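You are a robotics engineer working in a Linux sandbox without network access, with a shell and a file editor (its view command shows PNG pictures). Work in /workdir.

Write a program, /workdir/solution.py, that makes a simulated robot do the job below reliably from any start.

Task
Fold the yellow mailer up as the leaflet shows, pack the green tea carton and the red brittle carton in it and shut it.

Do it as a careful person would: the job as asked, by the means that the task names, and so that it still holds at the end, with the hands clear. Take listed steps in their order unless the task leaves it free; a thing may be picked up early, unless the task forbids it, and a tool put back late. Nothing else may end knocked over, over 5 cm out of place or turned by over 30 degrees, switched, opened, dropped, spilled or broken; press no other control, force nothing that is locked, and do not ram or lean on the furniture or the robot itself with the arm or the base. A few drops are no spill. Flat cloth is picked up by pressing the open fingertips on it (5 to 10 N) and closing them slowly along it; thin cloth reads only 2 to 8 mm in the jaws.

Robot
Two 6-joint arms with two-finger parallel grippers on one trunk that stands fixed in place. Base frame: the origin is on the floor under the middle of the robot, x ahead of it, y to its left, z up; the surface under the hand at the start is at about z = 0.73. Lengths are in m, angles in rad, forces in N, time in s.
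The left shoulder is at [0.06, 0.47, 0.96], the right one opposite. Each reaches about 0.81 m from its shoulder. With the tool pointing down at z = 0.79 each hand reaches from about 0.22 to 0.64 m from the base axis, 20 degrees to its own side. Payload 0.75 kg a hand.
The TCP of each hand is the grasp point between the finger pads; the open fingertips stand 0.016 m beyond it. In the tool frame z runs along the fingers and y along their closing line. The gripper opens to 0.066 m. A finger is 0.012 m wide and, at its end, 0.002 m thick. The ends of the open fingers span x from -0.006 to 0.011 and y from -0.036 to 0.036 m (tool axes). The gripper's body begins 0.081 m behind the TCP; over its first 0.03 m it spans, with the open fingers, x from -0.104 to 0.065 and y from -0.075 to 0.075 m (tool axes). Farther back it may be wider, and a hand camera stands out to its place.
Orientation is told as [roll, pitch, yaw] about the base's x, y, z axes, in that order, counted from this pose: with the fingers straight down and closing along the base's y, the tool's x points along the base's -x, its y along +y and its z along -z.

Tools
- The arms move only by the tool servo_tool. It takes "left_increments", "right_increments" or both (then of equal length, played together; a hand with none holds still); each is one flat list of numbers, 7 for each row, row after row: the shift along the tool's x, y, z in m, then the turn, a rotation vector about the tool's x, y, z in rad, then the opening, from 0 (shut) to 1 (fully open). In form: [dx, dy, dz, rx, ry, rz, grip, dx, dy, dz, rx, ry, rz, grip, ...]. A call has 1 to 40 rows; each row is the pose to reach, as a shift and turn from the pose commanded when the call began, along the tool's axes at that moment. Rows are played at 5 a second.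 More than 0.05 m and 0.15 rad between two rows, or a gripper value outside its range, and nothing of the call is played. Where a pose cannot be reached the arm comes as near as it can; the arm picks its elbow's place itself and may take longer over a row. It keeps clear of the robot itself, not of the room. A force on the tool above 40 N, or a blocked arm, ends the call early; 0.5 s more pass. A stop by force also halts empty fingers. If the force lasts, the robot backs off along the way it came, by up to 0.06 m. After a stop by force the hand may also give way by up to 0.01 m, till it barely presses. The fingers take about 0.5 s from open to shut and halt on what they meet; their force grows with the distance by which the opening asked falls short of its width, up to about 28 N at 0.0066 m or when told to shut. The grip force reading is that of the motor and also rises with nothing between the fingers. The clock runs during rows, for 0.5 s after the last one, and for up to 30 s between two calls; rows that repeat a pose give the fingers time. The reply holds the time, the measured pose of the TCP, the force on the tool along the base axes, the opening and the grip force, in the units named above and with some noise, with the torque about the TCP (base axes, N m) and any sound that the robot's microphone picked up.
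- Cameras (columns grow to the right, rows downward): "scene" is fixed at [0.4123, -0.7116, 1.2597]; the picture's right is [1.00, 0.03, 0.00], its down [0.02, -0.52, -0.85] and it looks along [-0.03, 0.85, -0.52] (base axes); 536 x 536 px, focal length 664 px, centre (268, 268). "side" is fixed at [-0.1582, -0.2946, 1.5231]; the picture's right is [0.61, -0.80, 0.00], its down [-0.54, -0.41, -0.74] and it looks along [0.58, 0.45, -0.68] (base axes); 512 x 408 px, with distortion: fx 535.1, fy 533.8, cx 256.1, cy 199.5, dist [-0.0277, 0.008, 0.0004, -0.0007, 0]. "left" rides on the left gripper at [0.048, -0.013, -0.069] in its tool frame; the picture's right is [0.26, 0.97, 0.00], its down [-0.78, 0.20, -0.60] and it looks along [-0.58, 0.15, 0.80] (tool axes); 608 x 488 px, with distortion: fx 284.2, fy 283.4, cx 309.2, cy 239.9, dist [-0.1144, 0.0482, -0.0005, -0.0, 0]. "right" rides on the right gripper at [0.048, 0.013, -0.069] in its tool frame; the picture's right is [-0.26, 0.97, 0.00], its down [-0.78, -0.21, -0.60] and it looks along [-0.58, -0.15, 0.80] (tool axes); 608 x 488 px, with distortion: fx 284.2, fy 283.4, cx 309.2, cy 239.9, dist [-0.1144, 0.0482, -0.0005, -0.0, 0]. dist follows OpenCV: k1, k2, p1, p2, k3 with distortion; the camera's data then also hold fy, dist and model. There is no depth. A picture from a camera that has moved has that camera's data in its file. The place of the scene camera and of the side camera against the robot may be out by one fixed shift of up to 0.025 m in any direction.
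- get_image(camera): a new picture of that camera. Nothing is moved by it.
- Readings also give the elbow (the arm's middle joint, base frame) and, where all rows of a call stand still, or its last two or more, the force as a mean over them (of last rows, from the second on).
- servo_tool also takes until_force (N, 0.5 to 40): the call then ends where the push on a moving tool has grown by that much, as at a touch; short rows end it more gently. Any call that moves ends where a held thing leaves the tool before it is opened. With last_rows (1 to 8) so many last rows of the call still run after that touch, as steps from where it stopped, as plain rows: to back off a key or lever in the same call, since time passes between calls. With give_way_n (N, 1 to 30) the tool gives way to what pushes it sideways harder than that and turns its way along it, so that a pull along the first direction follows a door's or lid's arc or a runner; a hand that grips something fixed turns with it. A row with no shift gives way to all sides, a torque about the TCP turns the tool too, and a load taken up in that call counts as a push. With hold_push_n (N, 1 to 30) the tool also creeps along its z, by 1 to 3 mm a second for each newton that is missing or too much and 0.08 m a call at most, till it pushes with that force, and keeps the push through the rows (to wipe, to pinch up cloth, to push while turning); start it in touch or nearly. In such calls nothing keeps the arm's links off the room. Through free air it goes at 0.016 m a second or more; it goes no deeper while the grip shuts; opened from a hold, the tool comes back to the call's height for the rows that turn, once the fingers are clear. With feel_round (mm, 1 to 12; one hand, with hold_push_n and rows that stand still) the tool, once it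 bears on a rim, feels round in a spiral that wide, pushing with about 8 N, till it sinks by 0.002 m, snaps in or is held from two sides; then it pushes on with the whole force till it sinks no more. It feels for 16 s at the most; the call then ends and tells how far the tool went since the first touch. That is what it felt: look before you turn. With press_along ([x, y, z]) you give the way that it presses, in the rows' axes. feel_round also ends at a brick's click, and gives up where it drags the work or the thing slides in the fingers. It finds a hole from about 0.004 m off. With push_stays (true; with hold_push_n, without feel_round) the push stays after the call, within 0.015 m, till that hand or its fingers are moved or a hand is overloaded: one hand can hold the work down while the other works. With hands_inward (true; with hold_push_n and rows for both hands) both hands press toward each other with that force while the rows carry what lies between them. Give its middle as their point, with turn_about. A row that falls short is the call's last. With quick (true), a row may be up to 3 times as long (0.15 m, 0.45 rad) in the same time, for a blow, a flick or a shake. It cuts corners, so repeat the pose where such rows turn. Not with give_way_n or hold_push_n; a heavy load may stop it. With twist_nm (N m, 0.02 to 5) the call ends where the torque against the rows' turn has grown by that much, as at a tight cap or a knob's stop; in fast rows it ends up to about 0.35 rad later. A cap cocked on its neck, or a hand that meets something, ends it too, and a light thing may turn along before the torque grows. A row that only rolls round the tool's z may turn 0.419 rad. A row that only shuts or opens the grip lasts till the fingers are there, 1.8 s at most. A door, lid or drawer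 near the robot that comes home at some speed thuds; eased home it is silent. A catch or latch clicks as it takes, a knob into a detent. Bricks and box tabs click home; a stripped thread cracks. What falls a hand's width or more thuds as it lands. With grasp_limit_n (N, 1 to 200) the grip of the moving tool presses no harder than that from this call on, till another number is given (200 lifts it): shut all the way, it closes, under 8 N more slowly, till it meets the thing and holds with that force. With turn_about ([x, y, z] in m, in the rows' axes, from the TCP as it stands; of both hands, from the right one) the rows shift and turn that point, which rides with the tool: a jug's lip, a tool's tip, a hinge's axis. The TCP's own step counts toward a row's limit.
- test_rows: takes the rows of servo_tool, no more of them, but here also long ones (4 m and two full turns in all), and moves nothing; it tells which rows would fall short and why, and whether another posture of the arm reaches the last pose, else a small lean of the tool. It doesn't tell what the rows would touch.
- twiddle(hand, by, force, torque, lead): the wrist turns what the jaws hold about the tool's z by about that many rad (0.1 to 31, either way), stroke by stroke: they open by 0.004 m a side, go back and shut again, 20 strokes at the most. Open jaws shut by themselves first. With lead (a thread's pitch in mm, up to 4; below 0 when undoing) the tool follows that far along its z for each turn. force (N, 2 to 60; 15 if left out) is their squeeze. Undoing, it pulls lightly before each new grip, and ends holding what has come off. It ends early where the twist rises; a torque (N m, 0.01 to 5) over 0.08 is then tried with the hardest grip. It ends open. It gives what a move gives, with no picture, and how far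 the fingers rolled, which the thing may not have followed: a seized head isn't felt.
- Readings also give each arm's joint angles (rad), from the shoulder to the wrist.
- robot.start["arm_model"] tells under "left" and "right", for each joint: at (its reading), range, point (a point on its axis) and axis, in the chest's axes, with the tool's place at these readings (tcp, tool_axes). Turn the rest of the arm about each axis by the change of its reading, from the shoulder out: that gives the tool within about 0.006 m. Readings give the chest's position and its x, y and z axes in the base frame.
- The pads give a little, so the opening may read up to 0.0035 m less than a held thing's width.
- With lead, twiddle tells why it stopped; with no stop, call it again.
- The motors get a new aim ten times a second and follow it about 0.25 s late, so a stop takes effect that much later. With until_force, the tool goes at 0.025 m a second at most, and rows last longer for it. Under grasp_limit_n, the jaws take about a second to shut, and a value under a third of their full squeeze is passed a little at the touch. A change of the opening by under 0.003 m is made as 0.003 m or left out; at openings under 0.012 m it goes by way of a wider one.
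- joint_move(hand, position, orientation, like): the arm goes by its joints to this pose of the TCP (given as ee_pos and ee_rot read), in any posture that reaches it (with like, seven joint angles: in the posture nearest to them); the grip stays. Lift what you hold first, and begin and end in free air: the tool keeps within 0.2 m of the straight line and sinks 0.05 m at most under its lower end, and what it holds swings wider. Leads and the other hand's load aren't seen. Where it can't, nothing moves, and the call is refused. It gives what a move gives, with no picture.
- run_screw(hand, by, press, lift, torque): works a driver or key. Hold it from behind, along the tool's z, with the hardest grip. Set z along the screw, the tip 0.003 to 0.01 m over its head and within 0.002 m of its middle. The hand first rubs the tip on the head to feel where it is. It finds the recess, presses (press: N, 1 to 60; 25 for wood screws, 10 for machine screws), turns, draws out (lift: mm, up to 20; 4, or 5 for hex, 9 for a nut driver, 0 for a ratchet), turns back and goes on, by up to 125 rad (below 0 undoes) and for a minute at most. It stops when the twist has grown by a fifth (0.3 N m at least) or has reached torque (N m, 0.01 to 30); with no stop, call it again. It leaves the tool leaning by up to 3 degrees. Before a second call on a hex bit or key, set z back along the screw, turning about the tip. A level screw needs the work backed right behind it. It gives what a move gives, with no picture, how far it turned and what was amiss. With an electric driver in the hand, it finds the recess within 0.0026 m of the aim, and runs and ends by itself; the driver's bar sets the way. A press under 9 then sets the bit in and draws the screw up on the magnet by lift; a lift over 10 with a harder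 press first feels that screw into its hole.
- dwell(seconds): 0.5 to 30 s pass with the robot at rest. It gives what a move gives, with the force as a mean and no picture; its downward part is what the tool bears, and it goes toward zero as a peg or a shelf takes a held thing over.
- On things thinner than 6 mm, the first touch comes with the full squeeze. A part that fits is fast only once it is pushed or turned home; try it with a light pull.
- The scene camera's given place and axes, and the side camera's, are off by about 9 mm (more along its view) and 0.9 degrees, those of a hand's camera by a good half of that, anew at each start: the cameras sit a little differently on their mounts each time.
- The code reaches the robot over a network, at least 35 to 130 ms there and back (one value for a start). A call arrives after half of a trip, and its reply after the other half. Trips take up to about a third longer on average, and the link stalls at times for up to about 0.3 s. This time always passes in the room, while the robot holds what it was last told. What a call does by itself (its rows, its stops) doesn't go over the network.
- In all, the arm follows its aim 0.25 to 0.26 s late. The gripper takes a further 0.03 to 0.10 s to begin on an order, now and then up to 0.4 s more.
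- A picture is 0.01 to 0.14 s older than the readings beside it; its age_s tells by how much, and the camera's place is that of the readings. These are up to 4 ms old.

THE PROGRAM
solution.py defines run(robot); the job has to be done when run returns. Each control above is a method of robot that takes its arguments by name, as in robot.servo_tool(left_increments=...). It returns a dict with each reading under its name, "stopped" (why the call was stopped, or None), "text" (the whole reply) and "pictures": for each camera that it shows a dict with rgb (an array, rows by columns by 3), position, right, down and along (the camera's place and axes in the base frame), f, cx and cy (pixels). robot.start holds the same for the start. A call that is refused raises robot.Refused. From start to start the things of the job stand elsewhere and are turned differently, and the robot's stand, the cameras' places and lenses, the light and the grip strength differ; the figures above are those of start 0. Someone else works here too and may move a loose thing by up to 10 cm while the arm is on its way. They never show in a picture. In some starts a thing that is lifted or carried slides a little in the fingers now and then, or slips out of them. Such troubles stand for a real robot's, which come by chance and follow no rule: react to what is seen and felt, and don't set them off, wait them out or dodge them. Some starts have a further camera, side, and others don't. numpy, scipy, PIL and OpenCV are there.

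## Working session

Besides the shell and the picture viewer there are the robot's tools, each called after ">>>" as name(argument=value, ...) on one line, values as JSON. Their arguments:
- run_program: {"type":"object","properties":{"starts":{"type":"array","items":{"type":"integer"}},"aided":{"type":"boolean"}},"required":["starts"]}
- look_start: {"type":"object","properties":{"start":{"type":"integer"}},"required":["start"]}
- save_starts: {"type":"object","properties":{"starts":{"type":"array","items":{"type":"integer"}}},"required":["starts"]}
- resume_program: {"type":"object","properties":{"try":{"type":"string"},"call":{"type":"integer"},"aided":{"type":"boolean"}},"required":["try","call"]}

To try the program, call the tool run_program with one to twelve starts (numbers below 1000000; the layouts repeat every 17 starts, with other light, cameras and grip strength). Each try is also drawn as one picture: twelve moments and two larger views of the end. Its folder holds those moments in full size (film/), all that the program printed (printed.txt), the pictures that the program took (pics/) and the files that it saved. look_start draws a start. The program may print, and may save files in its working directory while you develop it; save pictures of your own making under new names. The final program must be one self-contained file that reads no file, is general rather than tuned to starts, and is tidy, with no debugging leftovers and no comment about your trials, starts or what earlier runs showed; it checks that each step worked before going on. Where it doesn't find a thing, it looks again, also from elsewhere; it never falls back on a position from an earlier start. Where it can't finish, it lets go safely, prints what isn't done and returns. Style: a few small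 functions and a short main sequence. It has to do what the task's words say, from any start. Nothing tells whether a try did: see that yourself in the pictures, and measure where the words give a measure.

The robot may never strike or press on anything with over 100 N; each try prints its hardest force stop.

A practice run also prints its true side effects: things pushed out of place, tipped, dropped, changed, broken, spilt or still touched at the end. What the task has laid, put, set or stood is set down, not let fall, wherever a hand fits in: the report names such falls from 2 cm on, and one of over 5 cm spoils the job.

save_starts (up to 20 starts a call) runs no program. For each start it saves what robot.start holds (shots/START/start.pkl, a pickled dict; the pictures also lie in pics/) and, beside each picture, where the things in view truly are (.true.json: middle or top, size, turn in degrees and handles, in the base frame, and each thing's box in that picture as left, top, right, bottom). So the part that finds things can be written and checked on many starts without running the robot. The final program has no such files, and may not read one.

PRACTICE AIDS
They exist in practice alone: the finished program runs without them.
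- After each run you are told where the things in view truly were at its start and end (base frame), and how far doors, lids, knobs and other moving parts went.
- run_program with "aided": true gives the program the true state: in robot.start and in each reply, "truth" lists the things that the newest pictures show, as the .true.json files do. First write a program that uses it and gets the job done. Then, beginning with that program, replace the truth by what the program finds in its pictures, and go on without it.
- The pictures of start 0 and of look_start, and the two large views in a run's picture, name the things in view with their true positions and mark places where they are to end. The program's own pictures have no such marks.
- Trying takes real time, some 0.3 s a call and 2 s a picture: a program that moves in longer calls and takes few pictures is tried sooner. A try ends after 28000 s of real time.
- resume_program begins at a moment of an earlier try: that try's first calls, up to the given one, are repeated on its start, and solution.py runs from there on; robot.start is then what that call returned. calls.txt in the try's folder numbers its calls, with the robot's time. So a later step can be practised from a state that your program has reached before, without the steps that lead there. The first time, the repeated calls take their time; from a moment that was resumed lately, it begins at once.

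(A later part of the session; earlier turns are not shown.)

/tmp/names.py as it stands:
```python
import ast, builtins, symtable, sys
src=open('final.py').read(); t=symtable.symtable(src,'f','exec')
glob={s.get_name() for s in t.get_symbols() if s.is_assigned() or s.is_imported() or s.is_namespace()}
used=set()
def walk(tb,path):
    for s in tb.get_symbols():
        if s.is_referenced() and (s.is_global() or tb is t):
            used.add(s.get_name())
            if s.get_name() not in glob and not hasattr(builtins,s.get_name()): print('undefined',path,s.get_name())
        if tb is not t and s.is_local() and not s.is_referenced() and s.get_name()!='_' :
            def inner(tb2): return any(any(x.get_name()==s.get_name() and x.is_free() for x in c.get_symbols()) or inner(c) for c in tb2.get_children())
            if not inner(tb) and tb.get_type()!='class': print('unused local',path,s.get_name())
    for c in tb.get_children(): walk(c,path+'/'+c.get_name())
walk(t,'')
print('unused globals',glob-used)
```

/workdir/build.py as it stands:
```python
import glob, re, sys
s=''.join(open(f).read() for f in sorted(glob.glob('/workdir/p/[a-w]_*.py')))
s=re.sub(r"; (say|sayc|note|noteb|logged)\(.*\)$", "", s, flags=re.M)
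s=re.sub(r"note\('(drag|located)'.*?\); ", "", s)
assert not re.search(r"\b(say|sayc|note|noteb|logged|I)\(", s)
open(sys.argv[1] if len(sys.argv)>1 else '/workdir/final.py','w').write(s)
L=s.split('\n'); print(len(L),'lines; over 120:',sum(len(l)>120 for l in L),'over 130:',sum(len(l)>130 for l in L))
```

```bash
cd /workdir && for s in 126 131; do grep -B5 -A12 "held thing left the tool" runs/062_start$s/log.txt | cut -c1-150; echo; done | head -70
```

```text
159 t297 down err 1,0,-1 w66 F -3,1,4 | 376,121 1 | LOW 7.7 LWT 4.0 LIW 3.5
160 t304 up err 3,2,0 w66 F -4,6,4 | 376,121 1 | LFE 90 LOW 90 LWT 25 LIW 12
165   SEE 121 0.56 376,120,1 moved 2,-2,0 vs -1,-1,0 LFE 93(88)
170   SEE 170 0.62 376,119,0 moved 0,-1,0 vs -1,-2,-1 FW 87(91) LFE 87
171 t321 back held err 0,0,2 w2 F 4,4,7 | 376,120 1 | FW 86 BW 88 LFE? 88 LOW? 48 LWT 10 LIW 1.4
TEXT 173 ['stopped in row 15 (left hand): the held thing left the tool; the commanded pose is now the measured one']
TEXT 174 ['stopped in row 1 (left hand): the held thing left the tool; the commanded pose is now the measured one']
176 t338 squeeze err -1,-3,1 w8 F 0,0,-1 | 376,119 1 | LOW 90 LWT 79 LIW 101
TEXT 178 ['heard: click, click']
178 t342 slid err 1,-2,-3 w9 F 2,0,-4 | 376,120 1 | 
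179 t344 out err 0,0,2 w27 F 0,1,-6 | 376,120 1 | LIW 99
181 t356 seated err 0,-1,3 w0 F 0,1,-5 | 375,121 1 | LWT 90 LIW 90
     anchored left 0,-2,4,-9,-6,-2
187   SEE 202 0.71 375,120,1 moved -1,0,1 vs 0,-1,0 LFE 80(90) LBE 81(90)
STATE s7 at call 187
## 7 fold the right side
188 t370 pinch err -2,2,-1 w2 F 1,-1,3 | 376,120 1 | FW 89
     anchored right -3,-3,-3,-9,5,-4
192 t383 ear over err 0,1,0 w0 F -3,-4,5 | 375,120 1 | RBE 158
--
     located None 560,-135
     located None 560,-135
     hover True -1,1,0,0,0,-38 14
233 t476 gripped 14 err 1,-1,-3 w41 F 3,1,3 | 376,117 1 | 
     red 560,-134,730 0 true 563,-134,739 1 tilt 0
TEXT 234 ['stopped in row 11 (right hand): the held thing left the tool; the commanded pose is now the measured one']
Trouble: stopped in row 11 (right hand): the held thing left the tool; the commanded pose is now the measured one.
234 t480 TROUBLE  | 376,117 1 | 
     anchored left 2,1,5,1,-2,2
     anchored right 2,-2,0,-1,-3,-5
248   SEE 188 0.67 376,116,1 moved 0,1,0 vs 0,-1,0 LFE 83(90) LBE 82(90) LWT 94(90) RFE 94(90) RBE 82(90) RWT 97(88)
253   SEE 201 0.68 376,115,1 moved 0,0,0 vs 0,-2,0 LFE 83(90) LBE 82(90) RFE 94(90) RBE 83(90) RWT 97(88)
     located None 494,-130
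     located None 494,-130
     hover True -1,1,0,0,0,-40 14
264 t505 gripped 14 err 0,-2,-2 w42 F -4,-2,3 | 376,117 1 | 
     red 494,-129,730 26 true 495,-129,739 26 tilt 0
266 t510 set err -2,-3,-2 w42 F -1,-2,4 | 376,117 1 | 
     red 335,-115,730 90 true 333,-115,738 91 tilt 0
--
356 t669 backed off err 0,0,2 w33 F 2,-4,-3 | 376,32 -2 | 
357 t670 gone err -3,-2,-1 w33 F 0,-4,-6 | 376,32 -2 | 
361   SEE 141 0.76 375,30,-2 moved 5,0,-2 vs -1,-2,0 LFE 82(90) LBE 81(90) LWT 97 RFE 94(90) RBE 83(90) RWT 102(93)
363 t686 backed err 0,0,-2 w0 F 10,-6,-6 | 376,32 -2 | 
364 t690 bent err 3,0,5 w45 F 4,7,-1 | 378,32 -2 | TF 117
TEXT 365 ['stopped in row 7 (right hand): the held thing left the tool; the commanded pose is now the measured one']
366 t693 in err 0,-1,-2 w41 F -5,-4,4 | 379,32 -2 | lid 64 TF 115
367 t695 in err 2,-1,-2 w41 F -1,2,6 | 380,32 -2 | lid 72 TF 112
373   SEE 120 0.67 371,31,1 moved -4,1,3 vs -1,-2,0 TF 95(102) LFE 82(90) LBE 81(90) RFE 94(90) RBE 81(90) RWT 103(93)
     anchored right 1,0,1,-5,0,1
376 t713 pressed err -1,-2,-4 w0 F 1,0,4 | 372,33 1 | lid 90 TF 90
     anchored left -3,2,-2,-4,5,-7
383   SEE 218 0.77 371,32,1 moved 0,1,0 vs -1,-1,0 LFE 82(90) LBE 83(90) RFE 95(90) RBE 83(90) RWT 98(93) RIW 88
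STATE s13 at call 383
DONE
385 t720 peek  | 372,33 1 | 

176 t323 down err 1,0,-2 w66 F -3,1,3 | 374,119 -1 | LOW 7.8 LWT 4.0 LIW 3.5
177 t330 up err 5,3,0 w66 F -4,6,5 | 374,119 -1 | LOW 90 LWT 27 LIW 12
182   SEE 106 0.58 374,124,0 moved -1,-2,-1 vs 0,5,1 RFE -19(-12)
187   SEE 156 0.62 373,122,0 moved -1,-1,0 vs -1,3,1 FW 86(90) RFE -12
188 t348 back held err 0,-1,2 w2 F 3,2,9 | 371,119 -1 | FW 86 BW 87 LOW? 48 LWT 11 LIW 1.4
TEXT 190 ['stopped in row 15 (left hand): the held thing left the tool; the commanded pose is now the measured one']
TEXT 191 ['stopped in row 1 (left hand): the held thing left the tool; the commanded pose is now the measured one']
193 t366 squeeze err 1,0,1 w9 F -1,2,-2 | 370,119 -1 | LOW 90 LWT 71 LIW 109
TEXT 195 ['heard: click, click']
195 t369 slid err 2,0,1 w9 F -4,4,8 | 371,119 -1 | FW 88 LWT 80 LIW 100
196 t371 out err -1,1,-1 w27 F 0,1,-6 | 371,119 -1 tilt 1 | 
198 t384 seated err -2,-1,-1 w0 F 0,0,-4 | 371,120 0 | LWT 89 LIW 90
     anchored left -1,-1,1,-3,3,-6
```

```bash
cd /workdir && python3 build.py /workdir/solution.py && python3 -m py_compile solution.py && wc -l solution.py && awk 'length>120' solution.py | wc -l && python3 /tmp/names.py 2>&1 | tail -5; grep -nE "say\(|note\(|sayc|noteb|logged|open\(|pickle|print\(" solution.py; cp solution.py bak/final063.py; rm -rf bak/p063; cp -r p bak/p063; md5sum solution.py; diff bak/final060.py solution.py
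```

```text
1588 lines; over 120: 0 over 130: 0
1587 solution.py
0
unused local /take_wings/genexpr .0
unused local /tuck_wings/both keys
unused local /tuck_wings/genexpr .0
unused local /run/genexpr .0
unused globals {'run', 'name'}
1558:            print(f'Trouble: {trouble}.')
1585:            print('Not done:', '; '.join(name for name, _, _ in STEPS[number:]) + '.')
1587:    print('The mailer is folded, packed and shut.')
b4f1f05b0084b8a2b8232ac217b3d757  solution.py
1429a1430
>     The hands leave one after the other, so that they cannot pull at the box against each other.
1447,1449c1448,1451
<     both([(90, low, 0.15)] + [(84, low, 0.3)] * 4 + [(84, low + 4, 0.3, 34)], FIRM)
<     cell.move(**{side: [shifted(cell, side, (0, sign * 50, 8)), shifted(cell, side, (0, sign * 110, 40))]
<                  for side, sign in SIDES.items()})
---
>     both([(92, low, 0.15), (89, low, 0.35)] + [(88, low, 0.5)] * 4, FIRM)
>     for side in ('right', 'left'):
>         cell.move(**{side: [pinch_wing(cell, side, 88, low + 4, 0.5, 34)]})
>         cell.move(**{side: [shifted(cell, side, (0, SIDES[side] * y, z)) for y, z in ((50, 8), (110, 40))]})
```

>>> run_program(starts=[132,133,134,135,136,137,138,139,140,141,142,143])

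```text
start 132: the program ran to its end; ended at 693 s after 345 calls; force stops 0; side effects: none; picture: runs/063_start132/film.png
truly, at the start (base frame, m): yellow mailer middle [0.381, 0.134, 0.731], turned -80.0 degrees; green tea carton middle [0.434, 0.422, 0.739], turned 180.0 degrees; yellow mailer inside top [0.385, 0.135, 0.733], turned -80.0 degrees; red brittle carton middle [0.319, -0.181, 0.738], turned -143.0 degrees; yellow mailer left inner wall middle [0.346, 0.329, 0.731], turned to 0.0 degrees (shut 90.0, open 0.0); yellow mailer left wall top middle [0.353, 0.294, 0.731], turned to 0.0 degrees (shut 90.0, open 0.0); yellow mailer left outer wall middle [0.359, 0.259, 0.731], turned to -0.0 degrees (shut 90.0, open 0.0); yellow mailer left back ear middle [0.447, 0.263, 0.731], turned to 0.0 degrees (shut 90.0, open 0.0); yellow mailer right front ear middle [0.315, 0.006, 0.731], turned to -0.0 degrees (shut 90.0, open 0.0); yellow mailer left front ear middle [0.275, 0.232, 0.731], turned to -0.0 degrees (shut 90.0, open 0.0); yellow mailer left lid wing middle [0.536, 0.27, 0.731], turned to -0.0 degrees (shut 90.0, open 0.0); yellow mailer right outer wall middle [0.403, 0.01, 0.731], turned to -0.0 degrees (shut 90.0, open 0.0); yellow mailer front wall middle [0.294, 0.119, 0.731], turned to 0.0 degrees (shut 90.0, open 0.0); yellow mailer right wall top middle [0.41, -0.025, 0.731], turned to 0.0 degrees (shut 90.0, open 0.0); yellow mailer right inner wall middle [0.416, -0.06, 0.731], turned to 0.0 degrees (shut 90.0, open 0.0); yellow mailer back wall middle [0.469, 0.15, 0.731], turned to -0.0 degrees (shut 90.0, open 0.0)
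truly, at the end (base frame, m): yellow mailer middle [0.373, 0.029, 0.731], turned -87.0 degrees; yellow mailer right wall top middle [0.377, -0.061, 0.796], turned to 93.2 degrees (shut 90.0, open 0.0); yellow mailer left wall top middle [0.369, 0.119, 0.796], turned to 93.9 degrees (shut 90.0, open 0.0); yellow mailer right outer wall middle [0.377, -0.064, 0.764], turned to 89.6 degrees (shut 90.0, open 0.0); yellow mailer right lid wing middle [0.378, -0.053, 0.77], turned to 89.1 degrees (shut 90.0, open 0.0); yellow mailer left outer wall middle [0.369, 0.123, 0.764], turned to 89.6 degrees (shut 90.0, open 0.0); yellow mailer right inner wall middle [0.377, -0.057, 0.764], turned to 86.2 degrees (shut 90.0, open 0.0); yellow mailer left lid wing middle [0.37, 0.112, 0.77], turned to 89.1 degrees (shut 90.0, open 0.0); yellow mailer left inner wall middle [0.369, 0.115, 0.764], turned to 85.5 degrees (shut 90.0, open 0.0); banded mug middle [0.389, -0.325, 0.77], turned -174.0 degrees; yellow mailer lid middle [0.373, 0.029, 0.794], turned to 91.2 degrees (shut 90.0, open 0.0); banded cup middle [0.282, -0.324, 0.762], turned -174.0 degrees; yellow mailer tuck flap middle [0.319, 0.027, 0.763], turned to 88.4 degrees (shut 90.0, open 0.0); yellow mailer front wall middle [0.316, 0.027, 0.764], turned to 89.2 degrees (shut 90.0, open 0.0); yellow mailer back wall middle [0.429, 0.032, 0.764], turned to 91.2 degrees (shut 90.0, open 0.0); brass spoon middle [0.49, -0.32, 0.744], turned -90.0 degrees
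truly, parts that move: yellow mailer left inner wall turns from 90 (shut) to 0 (open) degrees: 0 at the start, -0.1 to 110.2 on the way, 85.5 at the end; yellow mailer left wall top turns from 90 (shut) to 0 (open) degrees: 0 at the start, 0 to 96 on the way, 93.9 at the end; yellow mailer left outer wall turns from 90 (shut) to 0 (open) degrees: -0 at the start, -0.4 to 90.4 on the way, 89.6 at the end; yellow mailer left back ear turns from 90 (shut) to 0 (open) degrees: 0 at the start, -8.4 to 159.9 on the way, 89.5 at the end; yellow mailer right front ear turns from 90 (shut) to 0 (open) degrees: -0 at the start, -48.4 to 151.5 on the way, 89.5 at the end; yellow mailer left front ear turns from 90 (shut) to 0 (open) degrees: -0 at the start, -48.4 to 150.3 on the way, 89.5 at the end; yellow mailer left lid wing turns from 90 (shut) to 0 (open) degrees: -0 at the start, -23.6 to 93.3 on the way, 89.1 at the end; yellow mailer right outer wall turns from 90 (shut) to 0 (open) degrees: -0 at the start, -0 to 90.4 on the way, 89.6 at the end
The mailer is folded, packed and shut.

start 133: the program ran to its end; ended at 711 s after 309 calls; force stops 0; side effects: none; picture: runs/063_start133/film.png
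truly, at the start (base frame, m): yellow mailer middle [0.247, 0.186, 0.731], turned -84.0 degrees; green tea carton middle [0.479, 0.446, 0.739], turned 92.0 degrees; yellow mailer inside top [0.251, 0.187, 0.733], turned -84.0 degrees; red brittle carton middle [0.436, -0.112, 0.738], turned 25.0 degrees; yellow mailer right wall top middle [0.263, 0.025, 0.731], turned to 0.0 degrees (shut 90.0, open 0.0); yellow mailer right inner wall middle [0.267, -0.01, 0.731], turned to 0.0 degrees (shut 90.0, open 0.0); yellow mailer right outer wall middle [0.26, 0.061, 0.731], turned to -0.0 degrees (shut 90.0, open 0.0); yellow mailer right back ear middle [0.346, 0.08, 0.731], turned to 0.0 degrees (shut 90.0, open 0.0); yellow mailer right front ear middle [0.171, 0.063, 0.731], turned to -0.0 degrees (shut 90.0, open 0.0); yellow mailer right lid wing middle [0.434, 0.098, 0.731], turned to 0.0 degrees (shut 90.0, open 0.0); yellow mailer back wall middle [0.336, 0.195, 0.731], turned to -0.0 degrees (shut 90.0, open 0.0); yellow mailer left lid wing middle [0.413, 0.309, 0.731], turned to -0.0 degrees (shut 90.0, open 0.0); yellow mailer left back ear middle [0.323, 0.309, 0.731], turned to 0.0 degrees (shut 90.0, open 0.0); yellow mailer front wall middle [0.159, 0.178, 0.731], turned to 0.0 degrees (shut 90.0, open 0.0); yellow mailer left inner wall middle [0.228, 0.382, 0.731], turned to 0.0 degrees (shut 90.0, open 0.0); yellow mailer left wall top middle [0.232, 0.347, 0.731], turned to 0.0 degrees (shut 90.0, open 0.0)
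truly, at the end (base frame, m): yellow mailer middle [0.364, 0.026, 0.732], turned -89.0 degrees; green tea carton middle [0.359, 0.021, 0.742], turned -89.0 degrees; yellow mailer inside top [0.368, 0.026, 0.733], turned -89.0 degrees; red brittle carton middle [0.348, 0.031, 0.76], turned 90.0 degrees; yellow mailer left wall top middle [0.363, 0.117, 0.796], turned to 94.8 degrees (shut 90.0, open 0.0); yellow mailer right wall top middle [0.366, -0.064, 0.796], turned to 93.6 degrees (shut 90.0, open 0.0); banded mug middle [0.339, -0.274, 0.77], turned -174.0 degrees; yellow mailer left outer wall middle [0.363, 0.12, 0.764], turned to 89.6 degrees (shut 90.0, open 0.0); yellow mailer left lid wing middle [0.365, 0.109, 0.77], turned to 89.0 degrees (shut 90.0, open 0.0); yellow mailer right outer wall middle [0.366, -0.067, 0.764], turned to 89.6 degrees (shut 90.0, open 0.0); yellow mailer right lid wing middle [0.367, -0.056, 0.77], turned to 89.1 degrees (shut 90.0, open 0.0); yellow mailer left inner wall middle [0.363, 0.113, 0.764], turned to 84.5 degrees (shut 90.0, open 0.0); yellow mailer right inner wall middle [0.366, -0.06, 0.764], turned to 85.8 degrees (shut 90.0, open 0.0); yellow mailer left back ear middle [0.394, 0.117, 0.762], turned to 89.5 degrees (shut 90.0, open 0.0); yellow mailer right back ear middle [0.396, -0.063, 0.762], turned to 89.5 degrees (shut 90.0, open 0.0); banded cup middle [0.232, -0.274, 0.762], turned -174.0 degrees
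truly, parts that move: yellow mailer right wall top turns from 90 (shut) to 0 (open) degrees: 0 at the start, -0.5 to 93.6 on the way, 93.6 at the end; yellow mailer right inner wall turns from 90 (shut) to 0 (open) degrees: 0 at the start, 0 to 109.3 on the way, 85.8 at the end; yellow mailer right outer wall turns from 90 (shut) to 0 (open) degrees: -0 at the start, -0 to 90.4 on the way, 89.6 at the end; yellow mailer right back ear turns from 90 (shut) to 0 (open) degrees: 0 at the start, -9.7 to 159 on the way, 89.5 at the end; yellow mailer right front ear turns from 90 (shut) to 0 (open) degrees: -0 at the start, -36.6 to 149 on the way, 89.5 at the end; yellow mailer right lid wing turns from 90 (shut) to 0 (open) degrees: 0 at the start, -19.3 to 92.8 on the way, 89.1 at the end; yellow mailer back wall turns from 90 (shut) to 0 (open) degrees: -0 at the start, -0 to 140.8 on the way, 91.2 at the end; yellow mailer left lid wing turns from 90 (shut) to 0 (open) degrees: -0 at the start, -23.4 to 93.1 on the way, 89 at the end
Trouble: stopped in row 7 (right hand): the held thing left the tool; the commanded pose is now the measured one.
Trouble: the lid does not stay shut.
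The mailer is folded, packed and shut.

start 134: the program ran to its end; ended at 671 s after 340 calls; force stops 0; side effects: none; picture: runs/063_start134/film.png
truly, at the start (base frame, m): yellow mailer middle [0.307, 0.098, 0.731], turned -73.0 degrees; green tea carton middle [0.341, 0.451, 0.739], turned 115.0 degrees; yellow mailer inside top [0.311, 0.1, 0.733], turned -73.0 degrees; red brittle carton middle [0.55, -0.12, 0.738], turned 117.0 degrees; green tea mat middle [0.377, -0.715, 0.732], turned -90.0 degrees; banded mug middle [0.389, -0.416, 0.77], turned 177.0 degrees; yellow mailer left back ear middle [0.357, 0.234, 0.731], turned to 0.0 degrees (shut 90.0, open 0.0); yellow mailer left inner wall middle [0.249, 0.287, 0.731], turned to 0.0 degrees (shut 90.0, open 0.0); small mesh pot middle [0.515, -0.435, 0.774], turned 180.0 degrees; yellow mailer left wall top middle [0.259, 0.253, 0.731], turned to 0.0 degrees (shut 90.0, open 0.0); banded cup middle [0.282, -0.417, 0.762], turned 177.0 degrees; yellow mailer left lid wing middle [0.445, 0.252, 0.731], turned to -0.0 degrees (shut 90.0, open 0.0); yellow mailer left outer wall middle [0.27, 0.219, 0.731], turned to -0.0 degrees (shut 90.0, open 0.0); tea setting leaflet middle [0.673, -0.695, 0.863], turned -90.0 degrees; yellow mailer back wall middle [0.392, 0.125, 0.731], turned to -0.0 degrees (shut 90.0, open 0.0); cup tray middle [0.34, -0.37, 0.738], turned -90.0 degrees
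truly, at the end (base frame, m): yellow mailer middle [0.357, 0.036, 0.732], turned -89.0 degrees; yellow mailer right wall top middle [0.358, -0.054, 0.796], turned to 93.8 degrees (shut 90.0, open 0.0); yellow mailer left wall top middle [0.355, 0.127, 0.796], turned to 94.8 degrees (shut 90.0, open 0.0); yellow mailer right outer wall middle [0.358, -0.057, 0.764], turned to 89.6 degrees (shut 90.0, open 0.0); yellow mailer right lid wing middle [0.358, -0.046, 0.771], turned to 89.0 degrees (shut 90.0, open 0.0); yellow mailer left outer wall middle [0.355, 0.13, 0.764], turned to 89.6 degrees (shut 90.0, open 0.0); yellow mailer left lid wing middle [0.356, 0.119, 0.771], turned to 89.0 degrees (shut 90.0, open 0.0); yellow mailer right inner wall middle [0.358, -0.05, 0.764], turned to 85.6 degrees (shut 90.0, open 0.0); yellow mailer left inner wall middle [0.355, 0.123, 0.764], turned to 84.6 degrees (shut 90.0, open 0.0); banded mug middle [0.389, -0.325, 0.77], turned -174.0 degrees; banded cup middle [0.282, -0.324, 0.762], turned -174.0 degrees; yellow mailer lid middle [0.357, 0.036, 0.795], turned to 90.0 degrees (shut 90.0, open 0.0); yellow mailer tuck flap middle [0.303, 0.036, 0.765], turned to 89.7 degrees (shut 90.0, open 0.0); yellow mailer front wall middle [0.3, 0.036, 0.764], turned to 89.2 degrees (shut 90.0, open 0.0); yellow mailer back wall middle [0.412, 0.037, 0.764], turned to 91.2 degrees (shut 90.0, open 0.0); cup tray middle [0.34, -0.37, 0.738], turned -90.0 degrees
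truly, parts that move: yellow mailer left back ear turns from 90 (shut) to 0 (open) degrees: 0 at the start, -10 to 150.8 on the way, 89.5 at the end; yellow mailer left inner wall turns from 90 (shut) to 0 (open) degrees: 0 at the start, 0 to 108.5 on the way, 84.6 at the end; yellow mailer left wall top turns from 90 (shut) to 0 (open) degrees: 0 at the start, 0 to 96 on the way, 94.8 at the end; yellow mailer left lid wing turns from 90 (shut) to 0 (open) degrees: -0 at the start, -23.5 to 94.3 on the way, 89 at the end; yellow mailer left outer wall turns from 90 (shut) to 0 (open) degrees: -0 at the start, -0.4 to 90.4 on the way, 89.6 at the end; yellow mailer back wall turns from 90 (shut) to 0 (open) degrees: -0 at the start, -0 to 141 on the way, 91.2 at the end; yellow mailer right wall top turns from 90 (shut) to 0 (open) degrees: 0 at the start, -0.5 to 93.8 on the way, 93.8 at the end; yellow mailer right outer wall turns from 90 (shut) to 0 (open) degrees: -0 at the start, -0 to 90.4 on the way, 89.6 at the end
The mailer is folded, packed and shut.

start 135: the program ran to its end; ended at 678 s after 328 calls; force stops 0; side effects: none; picture: runs/063_start135/film.png
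truly, at the start (base frame, m): yellow mailer middle [0.319, 0.116, 0.731], turned -104.0 degrees; green tea carton middle [0.356, 0.515, 0.739], turned 146.0 degrees; yellow mailer inside top [0.323, 0.115, 0.733], turned -104.0 degrees; red brittle carton middle [0.37, -0.18, 0.738], turned -123.0 degrees; yellow mailer right outer wall middle [0.288, -0.006, 0.731], turned to -0.0 degrees (shut 90.0, open 0.0); yellow mailer right wall top middle [0.279, -0.041, 0.731], turned to 0.0 degrees (shut 90.0, open 0.0); yellow mailer right front ear middle [0.205, 0.026, 0.731], turned to -0.0 degrees (shut 90.0, open 0.0); yellow mailer right back ear middle [0.375, -0.017, 0.731], turned to 0.0 degrees (shut 90.0, open 0.0); yellow mailer right inner wall middle [0.27, -0.075, 0.731], turned to 0.0 degrees (shut 90.0, open 0.0); yellow mailer left inner wall middle [0.368, 0.307, 0.731], turned to 0.0 degrees (shut 90.0, open 0.0); yellow mailer left wall top middle [0.359, 0.273, 0.731], turned to 0.0 degrees (shut 90.0, open 0.0); yellow mailer front wall middle [0.233, 0.138, 0.731], turned to 0.0 degrees (shut 90.0, open 0.0); yellow mailer back wall middle [0.405, 0.094, 0.731], turned to -0.0 degrees (shut 90.0, open 0.0); yellow mailer left outer wall middle [0.35, 0.238, 0.731], turned to -0.0 degrees (shut 90.0, open 0.0); yellow mailer left back ear middle [0.432, 0.205, 0.731], turned to 0.0 degrees (shut 90.0, open 0.0); yellow mailer right lid wing middle [0.464, -0.031, 0.731], turned to 0.0 degrees (shut 90.0, open 0.0)
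truly, at the end (base frame, m): yellow mailer middle [0.371, 0.027, 0.732], turned -87.0 degrees; yellow mailer right wall top middle [0.376, -0.063, 0.796], turned to 92.8 degrees (shut 90.0, open 0.0); yellow mailer left wall top middle [0.366, 0.117, 0.796], turned to 94.8 degrees (shut 90.0, open 0.0); yellow mailer right outer wall middle [0.376, -0.066, 0.764], turned to 89.6 degrees (shut 90.0, open 0.0); yellow mailer right lid wing middle [0.376, -0.055, 0.772], turned to 89.0 degrees (shut 90.0, open 0.0); yellow mailer left outer wall middle [0.366, 0.12, 0.764], turned to 89.6 degrees (shut 90.0, open 0.0); yellow mailer left lid wing middle [0.367, 0.109, 0.772], turned to 89.0 degrees (shut 90.0, open 0.0); yellow mailer right inner wall middle [0.376, -0.059, 0.764], turned to 86.6 degrees (shut 90.0, open 0.0); yellow mailer left inner wall middle [0.367, 0.113, 0.764], turned to 84.6 degrees (shut 90.0, open 0.0); banded mug middle [0.389, -0.324, 0.77], turned -174.0 degrees; banded cup middle [0.282, -0.324, 0.762], turned -174.0 degrees; yellow mailer lid middle [0.371, 0.027, 0.796], turned to 89.6 degrees (shut 90.0, open 0.0); yellow mailer tuck flap middle [0.317, 0.024, 0.766], turned to 90.1 degrees (shut 90.0, open 0.0); yellow mailer front wall middle [0.314, 0.024, 0.764], turned to 89.2 degrees (shut 90.0, open 0.0); yellow mailer back wall middle [0.427, 0.03, 0.764], turned to 91.1 degrees (shut 90.0, open 0.0); brass spoon middle [0.49, -0.32, 0.744], turned -90.0 degrees
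truly, parts that move: yellow mailer right outer wall turns from 90 (shut) to 0 (open) degrees: -0 at the start, -0 to 90.4 on the way, 89.6 at the end; yellow mailer right wall top turns from 90 (shut) to 0 (open) degrees: 0 at the start, -0.4 to 92.8 on the way, 92.8 at the end; yellow mailer right front ear turns from 90 (shut) to 0 (open) degrees: -0 at the start, -31.3 to 148 on the way, 89.5 at the end; yellow mailer right back ear turns from 90 (shut) to 0 (open) degrees: 0 at the start, -1.7 to 156.1 on the way, 89.5 at the end; yellow mailer right inner wall turns from 90 (shut) to 0 (open) degrees: 0 at the start, 0 to 110 on the way, 86.6 at the end; yellow mailer left inner wall turns from 90 (shut) to 0 (open) degrees: 0 at the start, 0 to 107.8 on the way, 84.6 at the end; yellow mailer left wall top turns from 90 (shut) to 0 (open) degrees: 0 at the start, 0 to 96 on the way, 94.8 at the end; yellow mailer front wall turns from 90 (shut) to 0 (open) degrees: 0 at the start, 0 to 147.9 on the way, 89.2 at the end
The mailer is folded, packed and shut.

start 136: the program ran to its end; ended at 815 s after 454 calls; force stops 0; side effects: none; picture: runs/063_start136/film.png
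truly, at the start (base frame, m): yellow mailer middle [0.307, 0.149, 0.731], turned -114.0 degrees; green tea carton middle [0.305, 0.492, 0.739], turned 93.0 degrees; yellow mailer inside top [0.311, 0.147, 0.733], turned -114.0 degrees; red brittle carton middle [0.423, -0.198, 0.738], turned 137.0 degrees; yellow mailer right back ear middle [0.341, 0.008, 0.731], turned to 0.0 degrees (shut 90.0, open 0.0); yellow mailer right lid wing middle [0.426, -0.02, 0.731], turned to 0.0 degrees (shut 90.0, open 0.0); yellow mailer right outer wall middle [0.256, 0.033, 0.731], turned to -0.0 degrees (shut 90.0, open 0.0); yellow mailer back wall middle [0.388, 0.113, 0.731], turned to -0.0 degrees (shut 90.0, open 0.0); yellow mailer right wall top middle [0.242, 0.001, 0.731], turned to 0.0 degrees (shut 90.0, open 0.0); yellow mailer right inner wall middle [0.227, -0.032, 0.731], turned to 0.0 degrees (shut 90.0, open 0.0); yellow mailer lid middle [0.468, 0.078, 0.731], turned to -0.0 degrees (shut 90.0, open 0.0); yellow mailer right front ear middle [0.18, 0.079, 0.731], turned to -0.0 degrees (shut 90.0, open 0.0); yellow mailer left inner wall middle [0.386, 0.329, 0.731], turned to 0.0 degrees (shut 90.0, open 0.0); yellow mailer left wall top middle [0.372, 0.297, 0.731], turned to 0.0 degrees (shut 90.0, open 0.0); yellow mailer tuck flap middle [0.545, 0.044, 0.731], turned to -0.0 degrees (shut 90.0, open 0.0); yellow mailer left outer wall middle [0.358, 0.264, 0.731], turned to -0.0 degrees (shut 90.0, open 0.0)
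truly, at the end (base frame, m): yellow mailer middle [0.363, 0.032, 0.732], turned -86.0 degrees; yellow mailer right wall top middle [0.369, -0.058, 0.796], turned to 93.3 degrees (shut 90.0, open 0.0); yellow mailer left wall top middle [0.357, 0.122, 0.796], turned to 94.9 degrees (shut 90.0, open 0.0); yellow mailer right outer wall middle [0.37, -0.061, 0.764], turned to 89.6 degrees (shut 90.0, open 0.0); yellow mailer left outer wall middle [0.357, 0.126, 0.764], turned to 89.6 degrees (shut 90.0, open 0.0); yellow mailer right lid wing middle [0.37, -0.05, 0.77], turned to 89.0 degrees (shut 90.0, open 0.0); yellow mailer left lid wing middle [0.359, 0.115, 0.77], turned to 89.0 degrees (shut 90.0, open 0.0); yellow mailer right inner wall middle [0.369, -0.054, 0.764], turned to 86.1 degrees (shut 90.0, open 0.0); yellow mailer left inner wall middle [0.358, 0.119, 0.764], turned to 84.5 degrees (shut 90.0, open 0.0); banded mug middle [0.389, -0.325, 0.77], turned -174.0 degrees; banded cup middle [0.282, -0.324, 0.762], turned -174.0 degrees; yellow mailer lid middle [0.364, 0.032, 0.794], turned to 90.9 degrees (shut 90.0, open 0.0); yellow mailer tuck flap middle [0.31, 0.029, 0.763], turned to 88.7 degrees (shut 90.0, open 0.0); yellow mailer front wall middle [0.307, 0.029, 0.764], turned to 89.2 degrees (shut 90.0, open 0.0); yellow mailer back wall middle [0.419, 0.036, 0.764], turned to 91.2 degrees (shut 90.0, open 0.0); brass spoon middle [0.49, -0.32, 0.744], turned -90.0 degrees
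truly, parts that move: yellow mailer right back ear turns from 90 (shut) to 0 (open) degrees: 0 at the start, -10.5 to 155.4 on the way, 89.5 at the end; yellow mailer right lid wing turns from 90 (shut) to 0 (open) degrees: 0 at the start, -19.3 to 93.7 on the way, 89 at the end; yellow mailer right outer wall turns from 90 (shut) to 0 (open) degrees: -0 at the start, -0 to 90.4 on the way, 89.6 at the end; yellow mailer back wall turns from 90 (shut) to 0 (open) degrees: -0 at the start, -0 to 141.2 on the way, 91.2 at the end; yellow mailer right wall top turns from 90 (shut) to 0 (open) degrees: 0 at the start, -0.5 to 93.3 on the way, 93.3 at the end; yellow mailer right inner wall turns from 90 (shut) to 0 (open) degrees: 0 at the start, 0 to 108.5 on the way, 86.1 at the end; yellow mailer lid turns from 90 (shut) to 0 (open) degrees: -0 at the start, -6.3 to 90.9 on the way, 90.9 at the end; yellow mailer right front ear turns from 90 (shut) to 0 (open) degrees: -0 at the start, -30.8 to 148.3 on the way, 89.5 at the end
Trouble: the green tea carton is not in the fingers.
Trouble: the back wall does not stand.
Trouble: stopped in row 7 (left hand): the held thing left the tool; the commanded pose is now the measured one.
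The mailer is folded, packed and shut.

start 137: the program ran to its end; ended at 650 s after 327 calls; force stops 0; side effects: none; picture: runs/063_start137/film.png
truly, at the start (base frame, m): yellow mailer middle [0.33, 0.088, 0.731], turned -81.0 degrees; green tea carton middle [0.539, 0.328, 0.739], turned 161.0 degrees; yellow mailer inside top [0.334, 0.088, 0.733], turned -81.0 degrees; red brittle carton middle [0.558, -0.118, 0.738], turned 147.0 degrees; yellow mailer left lid wing middle [0.488, 0.22, 0.731], turned to -0.0 degrees (shut 90.0, open 0.0); yellow mailer left back ear middle [0.399, 0.215, 0.731], turned to 0.0 degrees (shut 90.0, open 0.0); yellow mailer left inner wall middle [0.299, 0.282, 0.731], turned to 0.0 degrees (shut 90.0, open 0.0); yellow mailer left wall top middle [0.305, 0.248, 0.731], turned to 0.0 degrees (shut 90.0, open 0.0); yellow mailer right inner wall middle [0.361, -0.107, 0.731], turned to 0.0 degrees (shut 90.0, open 0.0); yellow mailer right wall top middle [0.356, -0.072, 0.731], turned to 0.0 degrees (shut 90.0, open 0.0); yellow mailer right outer wall middle [0.35, -0.037, 0.731], turned to -0.0 degrees (shut 90.0, open 0.0); yellow mailer left outer wall middle [0.31, 0.212, 0.731], turned to -0.0 degrees (shut 90.0, open 0.0); yellow mailer right front ear middle [0.262, -0.04, 0.731], turned to -0.0 degrees (shut 90.0, open 0.0); yellow mailer right back ear middle [0.435, -0.012, 0.731], turned to 0.0 degrees (shut 90.0, open 0.0); yellow mailer lid middle [0.504, 0.116, 0.731], turned to -0.0 degrees (shut 90.0, open 0.0); banded mug middle [0.389, -0.325, 0.77], turned -174.0 degrees
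truly, at the end (base frame, m): yellow mailer middle [0.373, 0.03, 0.732], turned -93.0 degrees; yellow mailer left wall top middle [0.377, 0.12, 0.796], turned to 94.9 degrees (shut 90.0, open 0.0); yellow mailer right wall top middle [0.369, -0.06, 0.796], turned to 93.1 degrees (shut 90.0, open 0.0); yellow mailer left outer wall middle [0.377, 0.123, 0.764], turned to 89.6 degrees (shut 90.0, open 0.0); yellow mailer right outer wall middle [0.368, -0.064, 0.764], turned to 89.6 degrees (shut 90.0, open 0.0); yellow mailer left lid wing middle [0.377, 0.112, 0.772], turned to 89.0 degrees (shut 90.0, open 0.0); yellow mailer right lid wing middle [0.369, -0.053, 0.772], turned to 89.0 degrees (shut 90.0, open 0.0); yellow mailer left inner wall middle [0.377, 0.116, 0.764], turned to 84.5 degrees (shut 90.0, open 0.0); yellow mailer right inner wall middle [0.369, -0.057, 0.764], turned to 86.2 degrees (shut 90.0, open 0.0); banded mug middle [0.389, -0.325, 0.77], turned -174.0 degrees; banded cup middle [0.282, -0.324, 0.762], turned -174.0 degrees; yellow mailer lid middle [0.373, 0.03, 0.796], turned to 89.7 degrees (shut 90.0, open 0.0); yellow mailer tuck flap middle [0.319, 0.032, 0.766], turned to 89.9 degrees (shut 90.0, open 0.0); yellow mailer front wall middle [0.316, 0.032, 0.764], turned to 89.2 degrees (shut 90.0, open 0.0); yellow mailer back wall middle [0.428, 0.027, 0.764], turned to 91.2 degrees (shut 90.0, open 0.0); cup tray middle [0.34, -0.37, 0.738], turned -90.0 degrees
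truly, parts that move: yellow mailer left lid wing turns from 90 (shut) to 0 (open) degrees: -0 at the start, -24.3 to 98.9 on the way, 89 at the end; yellow mailer left back ear turns from 90 (shut) to 0 (open) degrees: 0 at the start, -9.5 to 163.8 on the way, 89.5 at the end; yellow mailer left inner wall turns from 90 (shut) to 0 (open) degrees: 0 at the start, 0 to 108.8 on the way, 84.5 at the end; yellow mailer left wall top turns from 90 (shut) to 0 (open) degrees: 0 at the start, 0 to 95.8 on the way, 94.9 at the end; yellow mailer right inner wall turns from 90 (shut) to 0 (open) degrees: 0 at the start, 0 to 109.6 on the way, 86.2 at the end; yellow mailer right wall top turns from 90 (shut) to 0 (open) degrees: 0 at the start, -0.5 to 93.2 on the way, 93.1 at the end; yellow mailer right outer wall turns from 90 (shut) to 0 (open) degrees: -0 at the start, -0 to 90.4 on the way, 89.6 at the end; yellow mailer left outer wall turns from 90 (shut) to 0 (open) degrees: -0 at the start, -0.6 to 90.5 on the way, 89.6 at the end
The mailer is folded, packed and shut.

start 138: the program ran to its end; ended at 656 s after 325 calls; force stops 0; side effects: none; picture: runs/063_start138/film.png
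truly, at the start (base frame, m): yellow mailer middle [0.352, 0.161, 0.731], turned -71.0 degrees; green tea carton middle [0.317, 0.508, 0.739], turned -63.0 degrees; yellow mailer inside top [0.356, 0.162, 0.733], turned -71.0 degrees; red brittle carton middle [0.522, -0.138, 0.738], turned 7.0 degrees; yellow mailer right front ear middle [0.307, 0.024, 0.731], turned to -0.0 degrees (shut 90.0, open 0.0); yellow mailer right outer wall middle [0.393, 0.042, 0.731], turned to -0.0 degrees (shut 90.0, open 0.0); yellow mailer right wall top middle [0.405, 0.008, 0.731], turned to 0.0 degrees (shut 90.0, open 0.0); yellow mailer right inner wall middle [0.416, -0.026, 0.731], turned to 0.0 degrees (shut 90.0, open 0.0); yellow mailer left back ear middle [0.398, 0.298, 0.731], turned to 0.0 degrees (shut 90.0, open 0.0); yellow mailer left wall top middle [0.3, 0.314, 0.731], turned to 0.0 degrees (shut 90.0, open 0.0); yellow mailer left inner wall middle [0.288, 0.347, 0.731], turned to 0.0 degrees (shut 90.0, open 0.0); yellow mailer left outer wall middle [0.311, 0.28, 0.731], turned to -0.0 degrees (shut 90.0, open 0.0); yellow mailer front wall middle [0.268, 0.132, 0.731], turned to 0.0 degrees (shut 90.0, open 0.0); yellow mailer left lid wing middle [0.485, 0.318, 0.731], turned to -0.0 degrees (shut 90.0, open 0.0); yellow mailer left front ear middle [0.232, 0.241, 0.731], turned to -0.0 degrees (shut 90.0, open 0.0); yellow mailer back wall middle [0.437, 0.19, 0.731], turned to -0.0 degrees (shut 90.0, open 0.0)
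truly, at the end (base frame, m): yellow mailer middle [0.366, 0.026, 0.732], turned -88.0 degrees; yellow mailer right wall top middle [0.368, -0.064, 0.796], turned to 93.9 degrees (shut 90.0, open 0.0); yellow mailer left wall top middle [0.363, 0.116, 0.796], turned to 94.8 degrees (shut 90.0, open 0.0); yellow mailer right outer wall middle [0.368, -0.068, 0.764], turned to 89.6 degrees (shut 90.0, open 0.0); yellow mailer right lid wing middle [0.369, -0.056, 0.77], turned to 89.1 degrees (shut 90.0, open 0.0); yellow mailer left outer wall middle [0.363, 0.119, 0.764], turned to 89.6 degrees (shut 90.0, open 0.0); yellow mailer right inner wall middle [0.368, -0.06, 0.764], turned to 85.5 degrees (shut 90.0, open 0.0); yellow mailer left lid wing middle [0.365, 0.108, 0.77], turned to 89.0 degrees (shut 90.0, open 0.0); yellow mailer left inner wall middle [0.363, 0.112, 0.764], turned to 84.6 degrees (shut 90.0, open 0.0); banded mug middle [0.389, -0.325, 0.77], turned -174.0 degrees; banded cup middle [0.282, -0.324, 0.762], turned -174.0 degrees; yellow mailer lid middle [0.366, 0.026, 0.794], turned to 91.2 degrees (shut 90.0, open 0.0); yellow mailer tuck flap middle [0.312, 0.024, 0.763], turned to 88.4 degrees (shut 90.0, open 0.0); yellow mailer front wall middle [0.309, 0.024, 0.764], turned to 89.2 degrees (shut 90.0, open 0.0); yellow mailer back wall middle [0.422, 0.027, 0.764], turned to 91.2 degrees (shut 90.0, open 0.0); brass spoon middle [0.49, -0.32, 0.744], turned -90.0 degrees
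truly, parts that move: yellow mailer right front ear turns from 90 (shut) to 0 (open) degrees: -0 at the start, -38.2 to 149.9 on the way, 89.5 at the end; yellow mailer right outer wall turns from 90 (shut) to 0 (open) degrees: -0 at the start, -0 to 90.4 on the way, 89.6 at the end; yellow mailer right wall top turns from 90 (shut) to 0 (open) degrees: 0 at the start, -0.6 to 93.9 on the way, 93.9 at the end; yellow mailer right inner wall turns from 90 (shut) to 0 (open) degrees: 0 at the start, 0 to 106.8 on the way, 85.5 at the end; yellow mailer left back ear turns from 90 (shut) to 0 (open) degrees: 0 at the start, -4.7 to 160.1 on the way, 89.5 at the end; yellow mailer left wall top turns from 90 (shut) to 0 (open) degrees: 0 at the start, 0 to 96 on the way, 94.8 at the end; yellow mailer left inner wall turns from 90 (shut) to 0 (open) degrees: 0 at the start, 0 to 109.5 on the way, 84.6 at the end; yellow mailer left outer wall turns from 90 (shut) to 0 (open) degrees: -0 at the start, -0.5 to 90.4 on the way, 89.6 at the end
The mailer is folded, packed and shut.

start 139: the program ran to its end; ended at 723 s after 376 calls; force stops 0; side effects: none; picture: runs/063_start139/film.png
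truly, at the start (base frame, m): yellow mailer middle [0.303, 0.122, 0.731], turned -88.0 degrees; green tea carton middle [0.513, 0.45, 0.739], turned 78.0 degrees; yellow mailer inside top [0.307, 0.122, 0.733], turned -88.0 degrees; red brittle carton middle [0.407, -0.177, 0.738], turned 84.0 degrees; yellow mailer right wall top middle [0.308, -0.04, 0.731], turned to 0.0 degrees (shut 90.0, open 0.0); yellow mailer right outer wall middle [0.307, -0.004, 0.731], turned to -0.0 degrees (shut 90.0, open 0.0); yellow mailer right inner wall middle [0.309, -0.075, 0.731], turned to 0.0 degrees (shut 90.0, open 0.0); yellow mailer right front ear middle [0.219, 0.005, 0.731], turned to -0.0 degrees (shut 90.0, open 0.0); yellow mailer right back ear middle [0.394, 0.01, 0.731], turned to 0.0 degrees (shut 90.0, open 0.0); yellow mailer left back ear middle [0.387, 0.24, 0.731], turned to 0.0 degrees (shut 90.0, open 0.0); yellow mailer left wall top middle [0.298, 0.284, 0.731], turned to 0.0 degrees (shut 90.0, open 0.0); yellow mailer left outer wall middle [0.299, 0.248, 0.731], turned to -0.0 degrees (shut 90.0, open 0.0); yellow mailer left inner wall middle [0.296, 0.319, 0.731], turned to 0.0 degrees (shut 90.0, open 0.0); yellow mailer left lid wing middle [0.476, 0.234, 0.731], turned to -0.0 degrees (shut 90.0, open 0.0); yellow mailer front wall middle [0.214, 0.119, 0.731], turned to 0.0 degrees (shut 90.0, open 0.0); yellow mailer back wall middle [0.392, 0.125, 0.731], turned to -0.0 degrees (shut 90.0, open 0.0)
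truly, at the end (base frame, m): yellow mailer middle [0.37, 0.029, 0.731], turned -91.0 degrees; yellow mailer right wall top middle [0.367, -0.061, 0.796], turned to 93.3 degrees (shut 90.0, open 0.0); yellow mailer left wall top middle [0.372, 0.119, 0.796], turned to 94.0 degrees (shut 90.0, open 0.0); yellow mailer right outer wall middle [0.367, -0.064, 0.764], turned to 89.6 degrees (shut 90.0, open 0.0); yellow mailer left outer wall middle [0.372, 0.123, 0.764], turned to 89.6 degrees (shut 90.0, open 0.0); yellow mailer right lid wing middle [0.368, -0.053, 0.77], turned to 89.0 degrees (shut 90.0, open 0.0); yellow mailer left lid wing middle [0.373, 0.111, 0.77], turned to 89.0 degrees (shut 90.0, open 0.0); yellow mailer right inner wall middle [0.367, -0.057, 0.764], turned to 86.0 degrees (shut 90.0, open 0.0); yellow mailer left inner wall middle [0.372, 0.115, 0.764], turned to 85.4 degrees (shut 90.0, open 0.0); banded mug middle [0.389, -0.325, 0.77], turned -174.0 degrees; banded cup middle [0.282, -0.324, 0.762], turned -174.0 degrees; yellow mailer lid middle [0.37, 0.029, 0.794], turned to 91.1 degrees (shut 90.0, open 0.0); yellow mailer tuck flap middle [0.316, 0.031, 0.763], turned to 88.5 degrees (shut 90.0, open 0.0); yellow mailer front wall middle [0.313, 0.031, 0.764], turned to 89.2 degrees (shut 90.0, open 0.0); yellow mailer back wall middle [0.425, 0.028, 0.764], turned to 91.2 degrees (shut 90.0, open 0.0); brass spoon middle [0.49, -0.32, 0.744], turned -90.0 degrees
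truly, parts that move: yellow mailer right wall top turns from 90 (shut) to 0 (open) degrees: 0 at the start, -0.5 to 93.4 on the way, 93.3 at the end; yellow mailer right outer wall turns from 90 (shut) to 0 (open) degrees: -0 at the start, -0 to 90.4 on the way, 89.6 at the end; yellow mailer right inner wall turns from 90 (shut) to 0 (open) degrees: 0 at the start, 0 to 109.7 on the way, 86 at the end; yellow mailer right front ear turns from 90 (shut) to 0 (open) degrees: -0 at the start, -36 to 147.6 on the way, 89.5 at the end; yellow mailer right back ear turns from 90 (shut) to 0 (open) degrees: 0 at the start, -10.3 to 157.5 on the way, 89.5 at the end; yellow mailer left back ear turns from 90 (shut) to 0 (open) degrees: 0 at the start, -10.3 to 147.3 on the way, 89.5 at the end; yellow mailer left wall top turns from 90 (shut) to 0 (open) degrees: 0 at the start, 0 to 96 on the way, 94 at the end; yellow mailer left outer wall turns from 90 (shut) to 0 (open) degrees: -0 at the start, -0.4 to 90.4 on the way, 89.6 at the end
Trouble: stopped in row 13 (right hand): the held thing left the tool; the commanded pose is now the measured one.
The mailer is folded, packed and shut.

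start 140: the program ran to its end; ended at 721 s after 348 calls; force stops 0; side effects: none; picture: runs/063_start140/film.png
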